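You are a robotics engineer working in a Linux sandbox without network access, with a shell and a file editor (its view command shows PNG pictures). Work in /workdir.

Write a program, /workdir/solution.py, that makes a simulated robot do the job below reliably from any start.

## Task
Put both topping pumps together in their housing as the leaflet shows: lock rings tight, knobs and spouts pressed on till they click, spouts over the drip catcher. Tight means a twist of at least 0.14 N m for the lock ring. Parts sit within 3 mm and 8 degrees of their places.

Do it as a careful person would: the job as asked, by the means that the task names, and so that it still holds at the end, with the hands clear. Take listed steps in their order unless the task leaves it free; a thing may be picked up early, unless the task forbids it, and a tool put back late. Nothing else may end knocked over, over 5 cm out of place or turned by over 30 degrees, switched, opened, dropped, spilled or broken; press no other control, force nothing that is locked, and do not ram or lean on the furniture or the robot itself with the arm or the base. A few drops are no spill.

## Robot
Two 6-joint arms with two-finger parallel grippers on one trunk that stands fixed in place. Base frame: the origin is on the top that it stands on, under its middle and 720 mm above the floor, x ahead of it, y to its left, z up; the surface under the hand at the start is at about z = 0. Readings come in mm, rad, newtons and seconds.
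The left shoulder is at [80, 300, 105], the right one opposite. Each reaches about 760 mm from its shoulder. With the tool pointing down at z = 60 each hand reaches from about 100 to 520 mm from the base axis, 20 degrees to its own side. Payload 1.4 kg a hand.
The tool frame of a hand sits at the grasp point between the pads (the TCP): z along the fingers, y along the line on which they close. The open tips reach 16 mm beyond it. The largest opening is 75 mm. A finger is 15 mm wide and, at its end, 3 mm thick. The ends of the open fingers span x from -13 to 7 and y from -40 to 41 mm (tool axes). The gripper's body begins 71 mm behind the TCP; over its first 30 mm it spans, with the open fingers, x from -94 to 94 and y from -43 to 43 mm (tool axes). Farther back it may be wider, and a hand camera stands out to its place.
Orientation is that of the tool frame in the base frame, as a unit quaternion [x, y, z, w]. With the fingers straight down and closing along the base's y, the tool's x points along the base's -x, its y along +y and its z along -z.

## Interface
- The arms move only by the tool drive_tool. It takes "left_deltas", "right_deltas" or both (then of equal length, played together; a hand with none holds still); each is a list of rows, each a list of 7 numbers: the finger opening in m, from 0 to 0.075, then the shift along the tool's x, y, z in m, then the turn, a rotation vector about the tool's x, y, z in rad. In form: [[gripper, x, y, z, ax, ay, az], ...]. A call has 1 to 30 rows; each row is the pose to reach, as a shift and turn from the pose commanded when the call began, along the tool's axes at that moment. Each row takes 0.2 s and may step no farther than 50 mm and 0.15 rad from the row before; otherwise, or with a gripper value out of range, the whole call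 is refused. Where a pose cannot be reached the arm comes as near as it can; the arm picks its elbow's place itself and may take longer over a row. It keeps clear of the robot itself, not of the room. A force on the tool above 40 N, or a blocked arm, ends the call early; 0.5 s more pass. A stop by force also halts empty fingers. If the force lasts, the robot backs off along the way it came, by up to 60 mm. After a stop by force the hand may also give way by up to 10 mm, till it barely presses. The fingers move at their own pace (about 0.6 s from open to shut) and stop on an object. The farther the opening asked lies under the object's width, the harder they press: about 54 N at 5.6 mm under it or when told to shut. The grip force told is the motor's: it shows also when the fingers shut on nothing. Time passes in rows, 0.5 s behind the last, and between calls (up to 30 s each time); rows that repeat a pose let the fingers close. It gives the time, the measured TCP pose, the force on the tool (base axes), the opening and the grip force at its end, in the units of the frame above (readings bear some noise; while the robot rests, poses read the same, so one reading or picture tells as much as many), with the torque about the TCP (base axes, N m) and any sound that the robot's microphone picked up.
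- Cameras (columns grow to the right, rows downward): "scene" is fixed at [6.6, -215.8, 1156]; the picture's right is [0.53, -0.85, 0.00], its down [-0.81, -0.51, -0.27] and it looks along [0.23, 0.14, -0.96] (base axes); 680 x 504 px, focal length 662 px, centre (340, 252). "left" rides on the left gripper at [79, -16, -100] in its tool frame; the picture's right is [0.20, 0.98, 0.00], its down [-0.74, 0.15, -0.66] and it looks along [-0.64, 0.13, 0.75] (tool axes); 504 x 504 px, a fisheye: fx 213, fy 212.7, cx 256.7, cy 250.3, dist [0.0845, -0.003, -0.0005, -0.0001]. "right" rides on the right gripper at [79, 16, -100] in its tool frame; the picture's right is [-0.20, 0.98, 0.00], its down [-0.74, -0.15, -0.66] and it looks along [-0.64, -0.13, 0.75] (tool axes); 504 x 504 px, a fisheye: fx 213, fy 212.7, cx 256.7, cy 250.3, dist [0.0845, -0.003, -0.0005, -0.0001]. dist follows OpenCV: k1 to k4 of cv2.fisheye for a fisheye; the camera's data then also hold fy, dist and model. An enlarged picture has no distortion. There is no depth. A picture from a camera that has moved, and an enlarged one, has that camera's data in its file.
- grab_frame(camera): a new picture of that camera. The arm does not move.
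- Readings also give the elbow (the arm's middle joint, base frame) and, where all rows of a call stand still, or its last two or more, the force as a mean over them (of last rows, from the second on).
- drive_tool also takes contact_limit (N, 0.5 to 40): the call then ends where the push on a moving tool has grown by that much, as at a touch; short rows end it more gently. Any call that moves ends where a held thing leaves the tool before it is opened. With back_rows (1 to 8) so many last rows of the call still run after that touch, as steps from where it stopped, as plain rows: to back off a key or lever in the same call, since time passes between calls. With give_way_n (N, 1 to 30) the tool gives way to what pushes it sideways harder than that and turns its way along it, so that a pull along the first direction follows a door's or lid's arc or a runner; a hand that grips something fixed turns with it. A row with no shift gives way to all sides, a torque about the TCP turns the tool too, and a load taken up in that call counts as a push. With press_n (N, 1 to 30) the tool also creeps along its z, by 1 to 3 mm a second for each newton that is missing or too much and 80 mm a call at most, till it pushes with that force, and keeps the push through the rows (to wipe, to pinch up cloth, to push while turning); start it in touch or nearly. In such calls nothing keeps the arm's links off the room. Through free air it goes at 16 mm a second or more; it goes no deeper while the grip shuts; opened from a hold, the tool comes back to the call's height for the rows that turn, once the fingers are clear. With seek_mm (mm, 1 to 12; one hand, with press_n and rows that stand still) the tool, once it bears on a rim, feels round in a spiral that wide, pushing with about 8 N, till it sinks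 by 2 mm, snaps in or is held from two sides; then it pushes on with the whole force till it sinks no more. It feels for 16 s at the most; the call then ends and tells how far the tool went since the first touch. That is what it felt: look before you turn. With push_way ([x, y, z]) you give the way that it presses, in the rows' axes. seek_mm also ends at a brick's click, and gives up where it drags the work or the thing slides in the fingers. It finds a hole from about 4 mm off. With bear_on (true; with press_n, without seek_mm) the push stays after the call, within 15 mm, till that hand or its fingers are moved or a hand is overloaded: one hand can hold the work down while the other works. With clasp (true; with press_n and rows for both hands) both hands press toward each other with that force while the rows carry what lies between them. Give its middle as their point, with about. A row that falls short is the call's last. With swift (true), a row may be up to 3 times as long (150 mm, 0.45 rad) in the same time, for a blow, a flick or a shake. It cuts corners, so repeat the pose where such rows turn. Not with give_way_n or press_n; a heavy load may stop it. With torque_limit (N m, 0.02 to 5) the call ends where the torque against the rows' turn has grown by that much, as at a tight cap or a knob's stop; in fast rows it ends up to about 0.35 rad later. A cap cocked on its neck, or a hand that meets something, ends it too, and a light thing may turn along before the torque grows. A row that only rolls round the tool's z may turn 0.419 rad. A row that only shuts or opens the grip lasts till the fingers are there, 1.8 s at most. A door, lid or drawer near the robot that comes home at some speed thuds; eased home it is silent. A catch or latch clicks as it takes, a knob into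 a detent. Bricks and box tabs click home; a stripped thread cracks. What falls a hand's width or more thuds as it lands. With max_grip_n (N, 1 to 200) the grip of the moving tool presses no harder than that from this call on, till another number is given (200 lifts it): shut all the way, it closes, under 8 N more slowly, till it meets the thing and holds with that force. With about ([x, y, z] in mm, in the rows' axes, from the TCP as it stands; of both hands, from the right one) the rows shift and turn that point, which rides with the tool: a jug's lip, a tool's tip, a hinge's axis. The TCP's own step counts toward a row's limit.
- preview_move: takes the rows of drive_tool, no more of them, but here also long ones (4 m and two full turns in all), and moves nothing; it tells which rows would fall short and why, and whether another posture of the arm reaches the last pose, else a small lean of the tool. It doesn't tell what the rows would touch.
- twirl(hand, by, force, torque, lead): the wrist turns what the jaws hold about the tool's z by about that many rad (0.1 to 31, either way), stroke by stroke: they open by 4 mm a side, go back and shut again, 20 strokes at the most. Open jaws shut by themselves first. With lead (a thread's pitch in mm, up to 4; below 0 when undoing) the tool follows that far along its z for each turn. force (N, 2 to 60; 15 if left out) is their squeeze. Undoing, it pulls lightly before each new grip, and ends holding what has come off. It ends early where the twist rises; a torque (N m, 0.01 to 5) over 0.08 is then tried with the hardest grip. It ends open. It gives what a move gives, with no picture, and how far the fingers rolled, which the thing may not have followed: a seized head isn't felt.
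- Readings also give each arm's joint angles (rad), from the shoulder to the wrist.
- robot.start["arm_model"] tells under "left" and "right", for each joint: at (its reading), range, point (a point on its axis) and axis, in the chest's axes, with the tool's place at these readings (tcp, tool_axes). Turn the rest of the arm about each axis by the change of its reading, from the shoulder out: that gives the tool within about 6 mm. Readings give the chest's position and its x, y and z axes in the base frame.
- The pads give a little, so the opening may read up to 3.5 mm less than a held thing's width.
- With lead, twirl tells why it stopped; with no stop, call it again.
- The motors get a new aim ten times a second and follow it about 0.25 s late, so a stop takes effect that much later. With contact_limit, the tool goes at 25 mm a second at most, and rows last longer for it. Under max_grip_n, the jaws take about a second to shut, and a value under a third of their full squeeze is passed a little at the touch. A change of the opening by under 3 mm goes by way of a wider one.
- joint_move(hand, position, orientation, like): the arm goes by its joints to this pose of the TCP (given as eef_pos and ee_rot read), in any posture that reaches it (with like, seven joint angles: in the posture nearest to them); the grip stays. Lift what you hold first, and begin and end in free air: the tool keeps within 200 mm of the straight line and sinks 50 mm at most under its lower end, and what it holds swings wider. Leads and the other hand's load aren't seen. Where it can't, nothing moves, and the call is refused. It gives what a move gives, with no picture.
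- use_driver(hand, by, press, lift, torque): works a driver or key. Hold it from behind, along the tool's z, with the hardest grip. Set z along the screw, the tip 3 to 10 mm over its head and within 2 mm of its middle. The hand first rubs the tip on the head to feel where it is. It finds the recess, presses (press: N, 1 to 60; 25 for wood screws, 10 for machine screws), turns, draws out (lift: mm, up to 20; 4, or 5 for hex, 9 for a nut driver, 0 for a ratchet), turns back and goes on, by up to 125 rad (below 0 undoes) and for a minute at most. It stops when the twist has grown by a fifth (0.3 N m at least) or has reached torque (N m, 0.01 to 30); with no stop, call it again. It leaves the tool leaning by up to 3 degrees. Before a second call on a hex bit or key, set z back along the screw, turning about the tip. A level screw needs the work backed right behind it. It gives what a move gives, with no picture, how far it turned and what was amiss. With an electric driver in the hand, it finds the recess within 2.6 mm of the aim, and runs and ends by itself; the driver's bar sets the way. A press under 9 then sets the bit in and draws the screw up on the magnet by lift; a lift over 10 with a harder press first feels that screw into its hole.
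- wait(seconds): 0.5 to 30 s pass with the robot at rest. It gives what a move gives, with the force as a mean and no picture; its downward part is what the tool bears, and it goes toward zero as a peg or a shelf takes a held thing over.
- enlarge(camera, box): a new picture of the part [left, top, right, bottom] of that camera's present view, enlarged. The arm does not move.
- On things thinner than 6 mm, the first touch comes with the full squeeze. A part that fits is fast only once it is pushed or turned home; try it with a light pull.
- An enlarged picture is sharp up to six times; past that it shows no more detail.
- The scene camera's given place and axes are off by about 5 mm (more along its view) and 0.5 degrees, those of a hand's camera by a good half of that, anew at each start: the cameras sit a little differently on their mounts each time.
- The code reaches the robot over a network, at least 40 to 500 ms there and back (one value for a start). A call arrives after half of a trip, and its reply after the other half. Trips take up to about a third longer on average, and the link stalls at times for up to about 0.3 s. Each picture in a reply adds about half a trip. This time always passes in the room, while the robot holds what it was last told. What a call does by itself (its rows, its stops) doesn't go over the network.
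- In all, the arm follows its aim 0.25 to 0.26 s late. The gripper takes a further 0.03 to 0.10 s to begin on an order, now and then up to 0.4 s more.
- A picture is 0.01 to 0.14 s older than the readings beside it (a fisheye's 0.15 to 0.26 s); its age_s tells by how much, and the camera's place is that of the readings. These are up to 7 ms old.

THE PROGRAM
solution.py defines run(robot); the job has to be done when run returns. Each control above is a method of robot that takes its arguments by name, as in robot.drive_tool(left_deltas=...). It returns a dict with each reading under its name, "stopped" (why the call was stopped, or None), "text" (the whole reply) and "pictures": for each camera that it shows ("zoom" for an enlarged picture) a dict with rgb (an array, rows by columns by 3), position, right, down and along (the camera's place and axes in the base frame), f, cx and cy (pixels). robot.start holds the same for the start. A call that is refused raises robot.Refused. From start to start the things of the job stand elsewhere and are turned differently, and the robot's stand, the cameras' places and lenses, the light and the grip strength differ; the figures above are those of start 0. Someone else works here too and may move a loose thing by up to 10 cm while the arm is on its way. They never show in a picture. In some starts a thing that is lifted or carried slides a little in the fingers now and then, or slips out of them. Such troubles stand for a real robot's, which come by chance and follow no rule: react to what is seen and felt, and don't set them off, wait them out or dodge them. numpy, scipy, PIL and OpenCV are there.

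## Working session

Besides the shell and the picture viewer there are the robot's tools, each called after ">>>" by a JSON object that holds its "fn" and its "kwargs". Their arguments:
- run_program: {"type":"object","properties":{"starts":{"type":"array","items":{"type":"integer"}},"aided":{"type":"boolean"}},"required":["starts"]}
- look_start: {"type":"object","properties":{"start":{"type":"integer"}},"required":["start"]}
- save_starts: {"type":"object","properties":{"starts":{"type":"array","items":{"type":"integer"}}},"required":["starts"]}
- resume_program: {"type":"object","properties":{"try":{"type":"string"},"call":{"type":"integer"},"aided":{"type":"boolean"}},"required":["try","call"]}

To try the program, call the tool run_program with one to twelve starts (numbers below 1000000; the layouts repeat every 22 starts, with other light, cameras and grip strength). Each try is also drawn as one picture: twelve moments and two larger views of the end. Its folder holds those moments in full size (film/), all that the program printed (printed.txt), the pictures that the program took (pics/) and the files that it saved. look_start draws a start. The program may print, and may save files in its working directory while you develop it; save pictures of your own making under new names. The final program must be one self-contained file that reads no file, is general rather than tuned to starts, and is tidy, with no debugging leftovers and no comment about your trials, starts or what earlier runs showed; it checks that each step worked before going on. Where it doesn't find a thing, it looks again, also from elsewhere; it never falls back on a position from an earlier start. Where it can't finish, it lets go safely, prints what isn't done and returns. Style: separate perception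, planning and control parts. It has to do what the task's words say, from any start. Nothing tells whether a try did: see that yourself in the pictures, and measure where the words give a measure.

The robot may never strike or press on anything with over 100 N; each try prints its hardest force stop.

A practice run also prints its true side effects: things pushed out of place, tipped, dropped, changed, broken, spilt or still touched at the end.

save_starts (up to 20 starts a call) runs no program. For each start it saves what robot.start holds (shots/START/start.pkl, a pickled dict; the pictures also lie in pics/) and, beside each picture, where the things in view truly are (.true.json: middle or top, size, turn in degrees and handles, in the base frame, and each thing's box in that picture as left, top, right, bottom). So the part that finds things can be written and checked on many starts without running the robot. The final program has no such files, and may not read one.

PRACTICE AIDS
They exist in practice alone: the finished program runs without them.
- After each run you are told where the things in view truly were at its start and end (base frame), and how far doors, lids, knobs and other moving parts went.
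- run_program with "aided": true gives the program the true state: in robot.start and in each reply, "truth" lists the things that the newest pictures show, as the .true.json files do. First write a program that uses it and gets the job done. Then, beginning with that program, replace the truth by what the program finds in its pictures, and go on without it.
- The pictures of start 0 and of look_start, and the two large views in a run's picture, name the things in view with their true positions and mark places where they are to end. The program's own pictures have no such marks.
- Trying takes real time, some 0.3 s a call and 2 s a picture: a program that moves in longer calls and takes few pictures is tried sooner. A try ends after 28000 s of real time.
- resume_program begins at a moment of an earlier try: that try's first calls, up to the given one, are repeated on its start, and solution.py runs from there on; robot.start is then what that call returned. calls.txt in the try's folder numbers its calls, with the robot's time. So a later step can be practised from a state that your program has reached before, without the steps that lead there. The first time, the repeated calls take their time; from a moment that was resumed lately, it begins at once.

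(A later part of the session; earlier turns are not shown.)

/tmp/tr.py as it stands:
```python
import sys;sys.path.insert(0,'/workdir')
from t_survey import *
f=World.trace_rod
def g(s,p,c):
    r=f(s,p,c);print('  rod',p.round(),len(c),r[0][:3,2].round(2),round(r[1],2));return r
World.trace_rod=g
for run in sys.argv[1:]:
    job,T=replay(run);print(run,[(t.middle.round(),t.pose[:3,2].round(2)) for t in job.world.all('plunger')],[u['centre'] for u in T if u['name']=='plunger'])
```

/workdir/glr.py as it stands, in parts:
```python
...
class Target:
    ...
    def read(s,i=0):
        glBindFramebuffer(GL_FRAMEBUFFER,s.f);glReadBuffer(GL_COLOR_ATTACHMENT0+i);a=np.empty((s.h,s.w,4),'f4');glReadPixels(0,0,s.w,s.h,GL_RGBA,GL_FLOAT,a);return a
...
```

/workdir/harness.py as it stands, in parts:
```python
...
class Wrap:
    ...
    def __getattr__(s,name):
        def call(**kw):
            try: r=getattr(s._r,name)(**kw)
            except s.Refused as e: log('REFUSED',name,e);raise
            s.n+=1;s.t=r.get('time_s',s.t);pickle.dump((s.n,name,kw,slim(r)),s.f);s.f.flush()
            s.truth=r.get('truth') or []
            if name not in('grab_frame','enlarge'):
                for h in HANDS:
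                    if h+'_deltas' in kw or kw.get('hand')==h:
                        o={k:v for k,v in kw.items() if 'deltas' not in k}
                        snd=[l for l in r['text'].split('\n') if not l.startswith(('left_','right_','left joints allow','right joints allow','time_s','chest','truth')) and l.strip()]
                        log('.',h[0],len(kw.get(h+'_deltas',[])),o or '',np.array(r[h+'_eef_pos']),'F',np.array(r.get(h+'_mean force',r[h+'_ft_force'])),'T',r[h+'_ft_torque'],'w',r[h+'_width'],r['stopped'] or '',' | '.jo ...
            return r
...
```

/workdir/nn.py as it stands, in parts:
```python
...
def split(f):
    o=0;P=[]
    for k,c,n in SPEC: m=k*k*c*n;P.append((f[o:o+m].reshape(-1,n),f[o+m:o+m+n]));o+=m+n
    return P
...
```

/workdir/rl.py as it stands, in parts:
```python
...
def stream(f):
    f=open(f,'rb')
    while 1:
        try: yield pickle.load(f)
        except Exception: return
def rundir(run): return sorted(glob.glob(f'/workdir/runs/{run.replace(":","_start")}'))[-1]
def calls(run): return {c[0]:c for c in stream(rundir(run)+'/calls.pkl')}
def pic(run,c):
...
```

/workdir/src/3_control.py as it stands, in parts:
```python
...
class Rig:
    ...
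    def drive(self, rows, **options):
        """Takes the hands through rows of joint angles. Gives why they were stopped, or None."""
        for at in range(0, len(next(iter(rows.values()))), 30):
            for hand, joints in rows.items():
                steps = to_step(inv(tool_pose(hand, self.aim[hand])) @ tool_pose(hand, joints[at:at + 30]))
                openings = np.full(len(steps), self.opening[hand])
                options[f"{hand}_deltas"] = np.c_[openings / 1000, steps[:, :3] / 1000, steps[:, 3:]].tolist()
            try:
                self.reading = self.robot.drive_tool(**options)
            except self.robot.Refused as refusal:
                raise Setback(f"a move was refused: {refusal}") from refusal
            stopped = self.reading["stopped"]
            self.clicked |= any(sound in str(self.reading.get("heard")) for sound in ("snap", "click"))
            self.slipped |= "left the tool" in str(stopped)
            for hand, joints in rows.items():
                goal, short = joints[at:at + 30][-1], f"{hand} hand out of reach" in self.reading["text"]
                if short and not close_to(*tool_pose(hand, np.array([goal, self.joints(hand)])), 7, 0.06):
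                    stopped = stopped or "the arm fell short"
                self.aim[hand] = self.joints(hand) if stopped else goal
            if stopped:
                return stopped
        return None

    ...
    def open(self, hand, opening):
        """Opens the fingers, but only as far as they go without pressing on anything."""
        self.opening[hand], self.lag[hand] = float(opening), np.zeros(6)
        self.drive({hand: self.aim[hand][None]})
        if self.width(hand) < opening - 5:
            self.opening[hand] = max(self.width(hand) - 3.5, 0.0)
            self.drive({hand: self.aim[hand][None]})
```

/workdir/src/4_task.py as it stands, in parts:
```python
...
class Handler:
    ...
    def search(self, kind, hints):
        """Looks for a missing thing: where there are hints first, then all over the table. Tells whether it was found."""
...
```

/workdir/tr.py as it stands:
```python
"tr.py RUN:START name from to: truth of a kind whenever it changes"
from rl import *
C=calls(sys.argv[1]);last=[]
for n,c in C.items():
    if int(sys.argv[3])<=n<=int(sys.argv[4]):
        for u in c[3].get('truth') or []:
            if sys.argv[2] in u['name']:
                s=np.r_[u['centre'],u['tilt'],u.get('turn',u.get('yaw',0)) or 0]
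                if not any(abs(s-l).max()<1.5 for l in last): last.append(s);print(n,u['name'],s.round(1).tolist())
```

```bash
cd /workdir; cat > st_held.py <<'E'
import glob,re,collections,numpy as np,sys
D=collections.defaultdict(list)
for d in sorted(sum([glob.glob(f'runs/{r}_start*') for r in sys.argv[1:]],[])):
    k=0
    for l in open(d+'/log.txt'):
        if 'max_grip_n' in l: k=0
        if ' seen ' in l and (m:=re.search(r'\*([a-z ]+) \[([^\]]*)\] (\d+)/(\d+)',l)):
            e=np.array(m[2].split(),float);kind=m[1].split()[-1];t=abs(int(m[3])-int(m[4]))
            if kind=='spring': t=min(t,abs(180-int(m[3])-int(m[4])))
            D[kind,min(k,3)].append((np.hypot(*e[:2]),e[2],t if kind!='ball' else 0,float(l.split()[-1])));k+=1
for key in sorted(D):
    a=np.array(D[key]);print(key,len(a),'xy med %.1f max %.1f | z mean %.1f sd %.1f| tilt mean %.1f max %d | ev %.1f'%(np.median(a[:,0]),a[:,0].max(),a[:,1].mean(),a[:,1].std(),a[:,2].mean(),a[:,2].max(),np.median(a[:,3])))
E
python3 st_held.py 033; f(){ grep -v "look\|  travel\|approach\|align\|  lower <" runs/033_start$1/log.txt | awk -v a=$2 -v b=$3 '$1>=a && $1<=b' | cut -c1-${4:-150}; }; f 237 700 790;  python3 tr.py 033:237 spout 690 790
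```

```text
('ball', 0) 14 xy med 1.3 max 1.8 | z mean -0.3 sd 0.8| tilt mean 0.0 max 0 | ev 1.1
('ball', 1) 14 xy med 1.2 max 2.4 | z mean -0.4 sd 0.8| tilt mean 0.0 max 0 | ev 1.4
('ball', 2) 1 xy med 1.1 max 1.1 | z mean -1.4 sd 0.0| tilt mean 0.0 max 0 | ev 1.1
('body', 0) 17 xy med 0.7 max 2.4 | z mean 0.3 sd 0.5| tilt mean 0.2 max 1 | ev 4.8
('body', 1) 14 xy med 0.8 max 1.3 | z mean 0.1 sd 0.5| tilt mean 0.1 max 1 | ev 5.3
('body', 2) 10 xy med 0.7 max 1.7 | z mean -0.2 sd 0.3| tilt mean 0.3 max 1 | ev 7.3
('body', 3) 11 xy med 0.9 max 1.4 | z mean -0.4 sd 0.4| tilt mean 0.5 max 1 | ev 6.4
('catcher', 0) 12 xy med 1.2 max 2.8 | z mean -0.0 sd 0.5| tilt mean 0.2 max 1 | ev 3.2
('catcher', 1) 9 xy med 0.8 max 2.2 | z mean -0.2 sd 0.7| tilt mean 0.6 max 3 | ev 2.9
('catcher', 2) 3 xy med 1.2 max 1.6 | z mean -0.3 sd 1.0| tilt mean 1.0 max 2 | ev 1.9
('catcher', 3) 9 xy med 0.9 max 1.9 | z mean -0.4 sd 0.8| tilt mean 2.4 max 6 | ev 1.2
('jar', 0) 14 xy med 1.1 max 2.8 | z mean 0.5 sd 0.5| tilt mean 0.4 max 1 | ev 2.6
('jar', 1) 5 xy med 1.0 max 1.9 | z mean 0.6 sd 0.7| tilt mean 0.8 max 1 | ev 1.8
('knob', 0) 12 xy med 0.9 max 2.5 | z mean 0.9 sd 0.7| tilt mean 0.4 max 2 | ev 2.5
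('knob', 1) 11 xy med 1.2 max 2.6 | z mean 0.2 sd 0.9| tilt mean 1.0 max 3 | ev 2.8
('knob', 2) 1 xy med 2.5 max 2.5 | z mean 0.0 sd 0.0| tilt mean 2.0 max 2 | ev 1.7
('knob', 3) 2 xy med 2.4 max 2.7 | z mean 0.0 sd 0.2| tilt mean 5.5 max 8 | ev 1.1
('plunger', 0) 15 xy med 0.6 max 1.6 | z mean 1.2 sd 0.5| tilt mean 0.6 max 1 | ev 3.4
('plunger', 1) 11 xy med 0.5 max 1.0 | z mean 1.2 sd 0.5| tilt mean 0.6 max 2 | ev 3.7
('plunger', 2) 2 xy med 1.0 max 1.3 | z mean 1.2 sd 0.1| tilt mean 0.5 max 1 | ev 2.8
('plunger', 3) 1 xy med 1.4 max 1.4 | z mean 2.2 sd 0.0| tilt mean 1.0 max 1 | ev 0.0
('ring', 0) 15 xy med 0.6 max 1.9 | z mean 1.1 sd 0.6| tilt mean 0.7 max 4 | ev 2.8
('ring', 1) 15 xy med 0.8 max 1.7 | z mean 1.4 sd 0.6| tilt mean 0.9 max 3 | ev 2.7
('ring', 2) 14 xy med 0.9 max 2.1 | z mean 0.8 sd 0.9| tilt mean 1.0 max 3 | ev 3.3
('ring', 3) 7 xy med 0.9 max 1.6 | z mean 1.0 sd 0.5| tilt mean 1.6 max 3 | ev 3.3
('spout', 0) 15 xy med 1.8 max 3.6 | z mean 0.4 sd 1.0| tilt mean 1.3 max 4 | ev 4.3
('spout', 1) 15 xy med 1.9 max 2.8 | z mean 0.7 sd 1.4| tilt mean 1.2 max 3 | ev 4.5
('spout', 2) 4 xy med 2.1 max 2.3 | z mean 1.1 sd 1.3| tilt mean 1.5 max 3 | ev 2.0
('spout', 3) 4 xy med 1.8 max 2.4 | z mean 2.3 sd 0.9| tilt mean 1.2 max 2 | ev 0.2
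('spring', 0) 14 xy med 0.7 max 1.6 | z mean 0.9 sd 0.5| tilt mean 0.5 max 1 | ev 2.8
('spring', 1) 14 xy med 0.7 max 2.8 | z mean 0.4 sd 0.8| tilt mean 1.1 max 4 | ev 2.2
('spring', 2) 2 xy med 1.7 max 1.8 | z mean 0.8 sd 0.2| tilt mean 1.5 max 2 | ev 2.0
 700 1058.1   . r 1 {'max_grip_n': 54} [ 202.6 -389.1   30.5] F [-0.1  0.3  0. ] T [-0.02, 0.0, -0.04] w 15.2  
 701 1059.7   . r 5  [ 202.3 -388.5   73.6] F [ 0.1  1.  -0.8] T [-0.02, 0.01, -0.03] w 15.1  
 701 1059.7  set_down <spout right from [ 201. -351.   17.] to [ 282. -356.   10.] w17.0 g[ 2.2  2.2 31. ] gz[-0.2 -0.2 -0.9] tilt 4/20>
 702 1066.4    . r 30  [ 252.2 -397.   142.8] F [ 0.  -0.1 -0.3] T [0.06, -0.03, -0.02] w 15.1  
 703 1069.8    . r 14  [ 291.1 -351.8   64.3] F [-0.6 -0.9  0. ] T [0.0, 0.0, 0.03] w 15.1  
 703 1069.8   insert <spout right from [ 201. -351.   17.] to [ 282. -356.   10.] w17.0 g[ 2.2  2.2 31. ] gz[-0.2 -0.2 -0.9] tilt 4/20> 21 -1.5
 707 1069.8      seen ['s7', 'l7', 'r7', 'r16'] spout @[ 303. -377.   60.] 1 ev 2.3
 708 1073.3     . r 8  [ 292.7 -351.8   43.2] F [1.7 1.7 1.2] T [0.02, 0.0, -0.04] w 15.1  
 709 1074.5     . r 3  [ 292.9 -351.6   42. ] F [-0.1  1.6  2.4] T [0.04, 0.04, -0.02] w 15.1  
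 709 1074.5    -> lower 1.8924590066996032
 709 1074.5   let_go spout
 710 1075.5    . r 2  [ 292.8 -351.6   42.1] F [-0.3 -0.6 -0.5] T [0.02, 0.02, 0.01] w 15.1  
 711 1076.5    . r 1  [ 292.7 -351.7   41.7] F [0.9 0.7 0.4] T [0.01, -0.02, 0.03] w 43.0  
 711 1076.5   back_off right
 712 1078.3    . r 6  [ 290.9 -334.1   91. ] F [ 0.7 -0.3 -0.1] T [0.01, 0.01, 0.01] w 43.0  
 715 1078.3   seen ['s7', 'l6', 'r14']  
 715 1078.3 -> make_move False
 715 1078.3 make_move
 715 1078.3  plan <spout right from [ 304. -378.   40.] to [388.  17. 117.] w12.0 g[ -0.9 -17.7  50. ] gz[ 0.5 -0.2 -0.9] tilt 23/30> 1.9s
 715 1078.3  post_watcher right _ [388.2  17.3 139.6]
 716 1084.3    . l 12  [378.9 100.6 264.1] F [-0.7 -0.3  1.7] T [0.0, -0.01, 0.0] w 43.6  
 716 1084.3  take <spout right from [ 304. -378.   40.] to [388.  17. 117.] w12.0 g[ -0.9 -17.7  50. ] gz[ 0.5 -0.2 -0.9] tilt 23/30>
 717 1090.1     . r 26  [ 308.5 -343.6  110.4] F [-0.2  2.1  0.1] T [0.01, -0.01, 0.02] w 39.0  
 718 1090.1    seen ['r11']  
 722 1090.1    seen ['s14', 'l13', 'r10', 'r12']  
 722 1090.1    SETBACK the spout doesn't lie as planned
 722 1090.1 recover
 722 1090.1 make_move
 722 1090.1  plan <spout right from [ 312. -386.   25.] to [388.  17. 117.] w12.0 g[  0. -17.  50.] gz[-0.  -0.5 -0.9] tilt 11/30> 1.8s
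 722 1090.1  post_watcher right _ [388.2  17.3 139.5]
 723 1095.3    . l 5  [429.4 180.  265.1] F [-0.7 -0.8 -1. ] T [0.02, 0.02, -0.02] w 43.6  
 723 1095.3  take <spout right from [ 312. -386.   25.] to [388.  17. 117.] w12.0 g[  0. -17.  50.] gz[-0.  -0.5 -0.9] tilt 11/30>
 724 1097.2     . r 6  [ 310.1 -380.9  103.3] F [-1.   1.1  0.5] T [-0.02, 0.01, 0.04] w 39.0  
 725 1097.2    seen ['r10']  
 729 1097.2    seen ['s12', 'l16', 'r7', 'r10']  
 730 1100.7    . r 6  [ 318.  -386.2   53.2] F [0.  0.9 0.8] T [0.0, 0.02, -0.02] w 39.0  
 731 1100.7    seen ['r7']  
 732 1102.0   . r 1 {'max_grip_n': 54} [ 317.6 -385.9   52.1] F [-1.4  0.1  0.1] T [-0.02, 0.0, -0.03] w 11.0  
 733 1103.6   . r 5  [ 317.7 -386.3   94.1] F [ 0.  -1.1 -1.1] T [0.01, -0.02, -0.03] w 11.0  
 733 1103.6  put_in spout <spout right from [ 312. -383.   26.] to [388.  17. 117.] w12.0 g[  0. -17.  50.] gz[-0.  -0.5 -0.9] tilt 11/30> 1
 734 1107.9    . r 18  [412.   18.4 199.5] F [-1.4 -1.1 -1.1] T [-0.02, 0.0, -0.02] w 11.0  
 734 1107.9   insert <spout right from [ 312. -383.   26.] to [388.  17. 117.] w12.0 g[  0. -17.  50.] gz[-0.  -0.5 -0.9] tilt 11/30> 19.0 0 0
 738 1107.9      seen ['s31', 'l24', 'r20', 'r23'] spout @[414.  14. 171.] 1 ev 3.2
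 739 1110.6      . r 3  [415.3  20.3 192.3] F [-1.2 -2.1 -1.6] T [-0.02, 0.03, 0.01] w 11.0  
 743 1110.6      seen ['s34', 'l25', 'r20', 'r20'] spout @[416.  17. 165.] 1 ev 2.5
 744 1114.2     . r 8  [417.   20.9 182.1] F [ 0.8 -0.2  3.6] T [-0.06, 0.19, 0.06] w 11.0  
 745 1130.8     . r 1 {'press_n': 5, 'seek_mm': 5, 'push_way': [0.5053666992057487, -0.004683425090013465, 0.8628919775170657]} [425.1  22.3 178.6] F 
 745 1130.8    -> lower 5.883006255227855
 746 1132.0    . r 3  [423.8  23.2 190.8] F [-0.6 -1.  -0.7] T [0.01, -0.02, -0.02] w 11.0  
 750 1132.0      seen ['s34', 'l23', 'r10', 'r12'] spout @[421.  19. 164.] 8 ev 3.9
 750 1132.0      SETBACK the spout slid in the fingers
 753 1132.0   seen ['s35', 'l23', 'r13'] spout @[421.  19. 164.] 8 ev 3.7
 753 1132.0   check_seat body 1 _
 753 1132.0 recover
 753 1132.0 make_move
 753 1132.0  plan <spout right from [421.  19. 164.] to [388.  17. 117.] w11.0 g[  0.9 -22.4  45.6] gz[-0.  -0.7 -0.7] tilt 34/42> 2.3s
 753 1132.0  post_watcher right _ [388.4  17.1 139.6]
 753 1132.0  put_in spout <spout right from [421.  19. 164.] to [388.  17. 117.] w11.0 g[  0.9 -22.4  45.6] gz[-0.  -0.7 -0.7] tilt 34/42> 1
 754 1138.5    . r 4  [417.   21.4 206.2] F [1.4 1.7 0.5] T [0.0, 0.01, 0.01] w 11.0  
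 754 1138.5   insert <spout right from [421.  19. 164.] to [388.  17. 117.] w11.0 g[  0.9 -22.4  45.6] gz[-0.  -0.7 -0.7] tilt 34/42> 19.0 0 0
 758 1138.5      seen ['s34', 'l26', 'r17', 'r19'] spout @[418.  18. 178.] 2 ev 2.5
 759 1141.4      . r 4  [416.7  21.2 189.7] F [0.7 1.  0.2] T [0.0, 0.02, 0.01] w 11.0  
 763 1141.4      seen ['s32', 'l22', 'r17', 'r15'] spout @[418.  17. 162.] 2 ev 3.7
 764 1145.3     . r 9  [417.   20.6 181.7] F [0.7 0.8 3.3] T [-0.01, 0.14, 0.03] w 11.0  
 765 1156.2     . r 1 {'press_n': 5, 'seek_mm': 5, 'push_way': [0.6685815454779636, -0.011055198369722196, 0.7435566552962208]} [427.4  22.9 174.7] F 
 765 1156.2    -> lower 1.1306042991843128
 766 1157.6    . r 4  [424.6  23.8 190.3] F [0.7 2.1 0.5] T [-0.01, -0.06, 0.0] w 11.0  
 770 1157.6      seen ['s33', 'l22', 'r13', 'r9'] spout @[422.  20. 162.] 9 ev 1.7
 770 1157.6      SETBACK the spout slid in the fingers
 773 1157.6   seen ['s33', 'l22', 'r9'] spout @[422.  19. 165.] 14 ev 2.5
 773 1157.6   check_seat body 1 _
 773 1157.6 recover
 773 1157.6 make_move
 773 1157.6  plan <spout right from [422.  19. 165.] to [ 282. -356.   10.] w11.0 g[  1.3 -22.8  41.1] gz[-0.  -0.9 -0.5] tilt 48/62> 3.0s
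 773 1157.6  post_watcher right _ [ 281.7 -355.9   44. ]
 773 1157.6   -> travel False
 774 1172.9    . l 15  [168.8 -38.5 202.8] F [ 0.5  0.4 -0.4] T [0.06, -0.02, -0.03] w 43.6  
 774 1172.9  set_down <spout right from [422.  19. 165.] to [ 282. -356.   10.] w11.0 g[  1.3 -22.8  41.1] gz[-0.  -0.9 -0.5] tilt 48/62>
 775 1178.7    . r 25  [ 303.5 -347.8   71.9] F [-0.4  0.  -0.3] T [-0.03, 0.02, 0.02] w 11.0  
 775 1178.7   insert <spout right from [422.  19. 165.] to [ 282. -356.   10.] w11.0 g[  1.3 -22.8  41.1] gz[-0.  -0.9 -0.5] tilt 48/62> 21 -1.5
 779 1178.7      seen ['s7', 'l8', 'r15', 'r29'] spout @[ 302. -339.   57.] 3 ev 2.3
 780 1181.6      . r 4  [ 302.5 -344.6   71.9] F [ 1.3 -1.6 -0.5] T [-0.02, 0.03, 0.01] w 11.0  
 784 1181.6      seen ['s7', 'l7', 'r11', 'r26'] spout @[ 301. -335.   56.] 0 ev 2.4
 785 1185.1     . r 7  [ 306.  -343.9   61.8] F [-1.7  1.1  3.8] T [-0.08, 0.19, 0.0] w 11.0  
 786 1198.4     . r 1 {'press_n': 5, 'seek_mm': 5, 'push_way': [0.8981270241935936, -0.024073678776052876, 0.4390766520817843]} [ 309.  -341.9   56.8]
 787 1200.2     . r 6  [ 311.3 -343.4   52.6] F [ 0.1  1.  -0.1] T [-0.01, 0.01, 0.05] w 11.0  
 787 1200.2    -> lower 0.9256822568592042
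 787 1200.2   let_go spout
 788 1201.2    . r 2  [ 311.3 -343.6   52.4] F [-0.4  0.9  1.5] T [-0.09, 0.1, -0.05] w 11.0  
 789 1202.2    . r 1  [ 310.5 -344.2   50.8] F [-0.1 -0.9  0.2] T [0.05, -0.04, 0.03] w 38.9  
 789 1202.2   back_off right
 790 1204.0    . r 6  [ 271.2 -377.2   70.5] F [ 0.8  1.7 -0.6] T [0.0, 0.01, 0.0] w 38.9  
690 spout [422.0, -91.0, 145.0, 0.0, 89.0]
```

```bash
cd /workdir; cat > st_seek.py <<'E'
import glob,re,numpy as np,sys
from rl import *
from scipy.spatial.transform import Rotation as R
for d in sorted(sum([glob.glob(f'runs/{r}_start*') for r in sys.argv[1:]],[])):
    L=open(d+'/log.txt').read().split('\n');on=False;S=[]
    for i,l in enumerate(L):
        if 'put_in' in l: on='put_in spout' in l;w=l
        if 'make_move' in l: on=False
        if on and 'seek_mm' in l: S.append((int(l.split()[0]),re.search(r'w[\d.]+',w)[0],'SNAP' if any('snap' in x for x in L[i:i+14]) and not any('SETBACK' in x or '  lower <' in x for x in L[i:i+8]) else 'fail'))
    if not S: continue
    C={c[0]:c for c in stream(d+'/calls.pkl') if c[1]=='drive_tool'};N=sorted(C)
    for n,w,o in S:
        h='left' if 'left_deltas' in C[n][2] else 'right';k=N.index(n);P=[np.array(C[N[k+j]][3][h+'_eef_pos']) for j in(-2,-1,0)]
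        M=R.from_quat(C[N[k-2]][3][h+'_ee_rot']).as_matrix();z=M[:,2];f=z[:2]/np.hypot(*z[:2]);B=np.array([[*f,0],[-f[1],f[0],0],[0,0,1]])
        cmd=M@np.array(C[N[k-1]][2][h+'_deltas'])[-1,1:4]*1000
        print(d[5:],w,'tilt %.0f'%np.degrees(np.arccos(-z[2])),'cmd',(B@cmd).round(1),'low',(B@(P[1]-P[0])).round(1),'seek',(B@(P[2]-P[1])).round(1),'%.0fs'%(C[n][3]['time_s']-C[N[k-1]][3]['time_s']),o)
E
python3 st_seek.py 024 025 032 033
```

```text
024_start157 w12.0 tilt 90 cmd [ -2.   -0.2 -19.3] low [ -0.5  -2.  -10.9] seek [-0.4 -0.3 -9.3] 8s SNAP
024_start160 w17.0 tilt 75 cmd [  0.4   0.2 -20.5] low [  1.8   1.3 -12.6] seek [ -2.6  -1.8 -10.2] 7s SNAP
024_start163 w17.0 tilt 74 cmd [ -0.3   0.6 -19. ] low [  1.2   1.8 -10.3] seek [-0.6 -0.1 -8.5] 6s SNAP
024_start167 w17.0 tilt 62 cmd [  0.3   0.1 -17.5] low [ 1.  -1.  -6.3] seek [-5.3 -0.8 -8.4] 13s SNAP
024_start171 w17.0 tilt 62 cmd [ -1.5   0.4 -18.4] low [-0.  -0.3 -9. ] seek [ -4.6  -1.1 -10.1] 14s SNAP
025_start165 w17.0 tilt 61 cmd [  0.5   1.1 -18. ] low [ 1.7  1.4 -8.3] seek [ 1.7 -0.1 -7.1] 5s SNAP
025_start165 w17.0 tilt 92 cmd [ -2.   -1.  -19.6] low [ -2.6  -1.  -12.5] seek [ 1.2 -0.8 -7.2] 4s SNAP
025_start174 w17.0 tilt 61 cmd [ -0.4   0.  -18.8] low [ 0.7 -0.6 -9.9] seek [-2.  -0.1 -8.5] 4s SNAP
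025_start174 w10.7 tilt 41 cmd [ -0.7  -0.3 -19. ] low [  0.5  -1.9 -12.9] seek [-2.2  0.8 -6.3] 5s SNAP
025_start175 w17.0 tilt 79 cmd [  0.3   0.1 -19.6] low [  0.8  -0.1 -12.2] seek [ 2.5  0.1 -7.1] 5s SNAP
032_start184 w17.0 tilt 77 cmd [ -0.2  -0.7 -20.5] low [  0.4  -0.9 -16. ] seek [ 3.  -0.7 -4.4] 6s SNAP
032_start187 w17.0 tilt 59 cmd [ -0.3   0.3 -20.4] low [  2.3   1.1 -12.3] seek [-6.1 -0.3 -8.2] 13s SNAP
032_start187 w17.0 tilt 92 cmd [ -0.6   0.  -19.2] low [  0.4  -0.1 -10.1] seek [-2.5 -2.6 -9.3] 11s SNAP
032_start191 w17.0 tilt 62 cmd [ -0.4   0.6 -18.8] low [ 0.6 -0.5 -9.6] seek [-4.6 -2.  -4.6] 18s fail
032_start191 w17.0 tilt 63 cmd [  0.2   0.3 -18.2] low [ 1.   0.7 -8.4] seek [ -5.8  -0.2 -10. ] 14s SNAP
032_start191 w12.0 tilt 88 cmd [ -0.5   0.5 -19.9] low [ -0.    0.1 -12.7] seek [ 0.3 -0.7 -7.9] 4s SNAP
032_start192 w17.0 tilt 92 cmd [ -1.   -0.1 -20.1] low [  0.2   0.2 -10.9] seek [ 0.8  0.  -8.7] 7s SNAP
032_start192 w10.8 tilt 52 cmd [ -0.8   1.1 -17.6] low [ -0.8   2.  -12.5] seek [ 1.7  1.  -5.8] 7s SNAP
032_start199 w17.0 tilt 62 cmd [ -0.4   0.5 -19.7] low [  1.5   1.  -10.4] seek [-2.5  0.4 -8.8] 4s SNAP
032_start199 w10.8 tilt 38 cmd [ -0.   -0.1 -20.3] low [  3.2   1.  -10.7] seek [ 3.1  1.7 -9.6] 7s fail
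032_start199 w10.8 tilt 40 cmd [ -0.9   0.3 -18.4] low [ 2.2  0.9 -7.3] seek [ 4.5  0.  -9.3] 7s fail
032_start199 w10.8 tilt 39 cmd [  0.4   0.2 -20.1] low [ 3.8  1.6 -9.5] seek [ 3.8 -0.9 -9.2] 6s fail
032_start199 w10.8 tilt 39 cmd [  0.6  -0.8 -20.1] low [ 3.6 -1.3 -9.6] seek [ 3.8 -0.8 -8.7] 8s fail
032_start199 w10.8 tilt 39 cmd [ -0.8   0.5 -18.7] low [ 3.1  1.8 -7.6] seek [ 4.1 -1.  -9.6] 7s fail
032_start199 w10.8 tilt 39 cmd [ -0.4   0.1 -18.3] low [ 2.7 -0.  -6. ] seek [ 1.9  8.7 -9.4] 11s fail
032_start199 w10.8 tilt 40 cmd [ -1.5   0.4 -18.9] low [ 2.3  0.8 -7.2] seek [ 4.  -1.7 -9.2] 4s fail
032_start199 w10.8 tilt 39 cmd [  0.1   0.2 -19.6] low [ 3.5  0.6 -8.9] seek [ 4.1 -1.5 -9.3] 8s fail
032_start215 w17.0 tilt 63 cmd [ -1.9  -0.6 -19. ] low [ -1.5   0.4 -12.3] seek [-4.7 -0.5 -8.6] 18s SNAP
032_start232 w15.8 tilt 59 cmd [ -1.9  -0.1 -18.3] low [ 0.1 -0.4 -7.5] seek [-4.1  1.1 -8.1] 8s SNAP
033_start201 w12.0 tilt 19 cmd [  0.6  -0.7 -17. ] low [ 1.6 -0.1 -4.8] seek [-2.1 -0.  -2.6] 17s fail
033_start203 w17.0 tilt 76 cmd [ -0.   -0.5 -19.7] low [  0.1   0.4 -13.3] seek [ 1.1 -0.1 -7.6] 5s SNAP
033_start209 w17.0 tilt 61 cmd [ -0.7  -0.3 -20.6] low [  1.   -0.6 -11.8] seek [-1.3  0.7 -7.9] 4s SNAP
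033_start213 w17.0 tilt 52 cmd [ -0.9   1.3 -18.8] low [-1.8  2.1 -9. ] seek [ 0.1 -0.4 -8.8] 3s SNAP
033_start213 w17.0 tilt 63 cmd [ -0.3  -0.1 -18.9] low [ -1.1   0.7 -11.2] seek [-0.1  0.8 -7. ] 4s SNAP
033_start218 w12.0 tilt 89 cmd [ -0.    0.3 -19.1] low [  0.4   1.5 -11.9] seek [-1.2 -0.1 -8.1] 4s SNAP
033_start221 w17.0 tilt 62 cmd [ -0.4  -0.1 -19.2] low [-0.4 -1.6 -9.4] seek [-0.8  0.7 -8.4] 3s SNAP
033_start237 w17.0 tilt 54 cmd [  1.1  -0.  -19.2] low [  1.9  -0.4 -10. ] seek [-1.3  1.  -7.9] 4s SNAP
033_start237 w12.0 tilt 33 cmd [  2.   -0.1 -20.7] low [  1.7   0.6 -10.2] seek [ 8.1  1.2 -3.5] 17s fail
033_start237 w11.0 tilt 45 cmd [  1.   -0.6 -18. ] low [ 0.3 -0.6 -8. ] seek [10.3  2.6 -7. ] 11s fail
```

```bash
cd /workdir; tail -3 train5.log; tail -3 label.log; ps aux | grep python | head; wc -l src/*.py
```

```text
19222s it 37821 heat 1.856 err 1.037 scale 0.125 aux 1.437 gn 240.5 w 363
19522s it 38394 heat 1.872 err 1.038 scale 0.125 aux 1.452 gn 249.6 w 363
19823s it 39089 heat 1.849 err 1.036 scale 0.123 aux 1.435 gn 253.6 w 363
leaflet [607.  -4.  -3.] 0.16 {'bro': 0.35, 'red': 0.03} 033:237 413 views 1134 crops 17981 labels
leaflet [ 614. -129.   -9.] 0.15 {'bro': 0.35, 'red': 0.06} 033:221 392 views 1055 crops 15949 labels
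agent    17008  0.0  0.0   4320  2644 ?        S    05:39   0:00 grep python
   319 src/0_models.py
   706 src/1_perception.py
   633 src/2_planning.py
   127 src/3_control.py
   763 src/4_task.py
  2548 total
```

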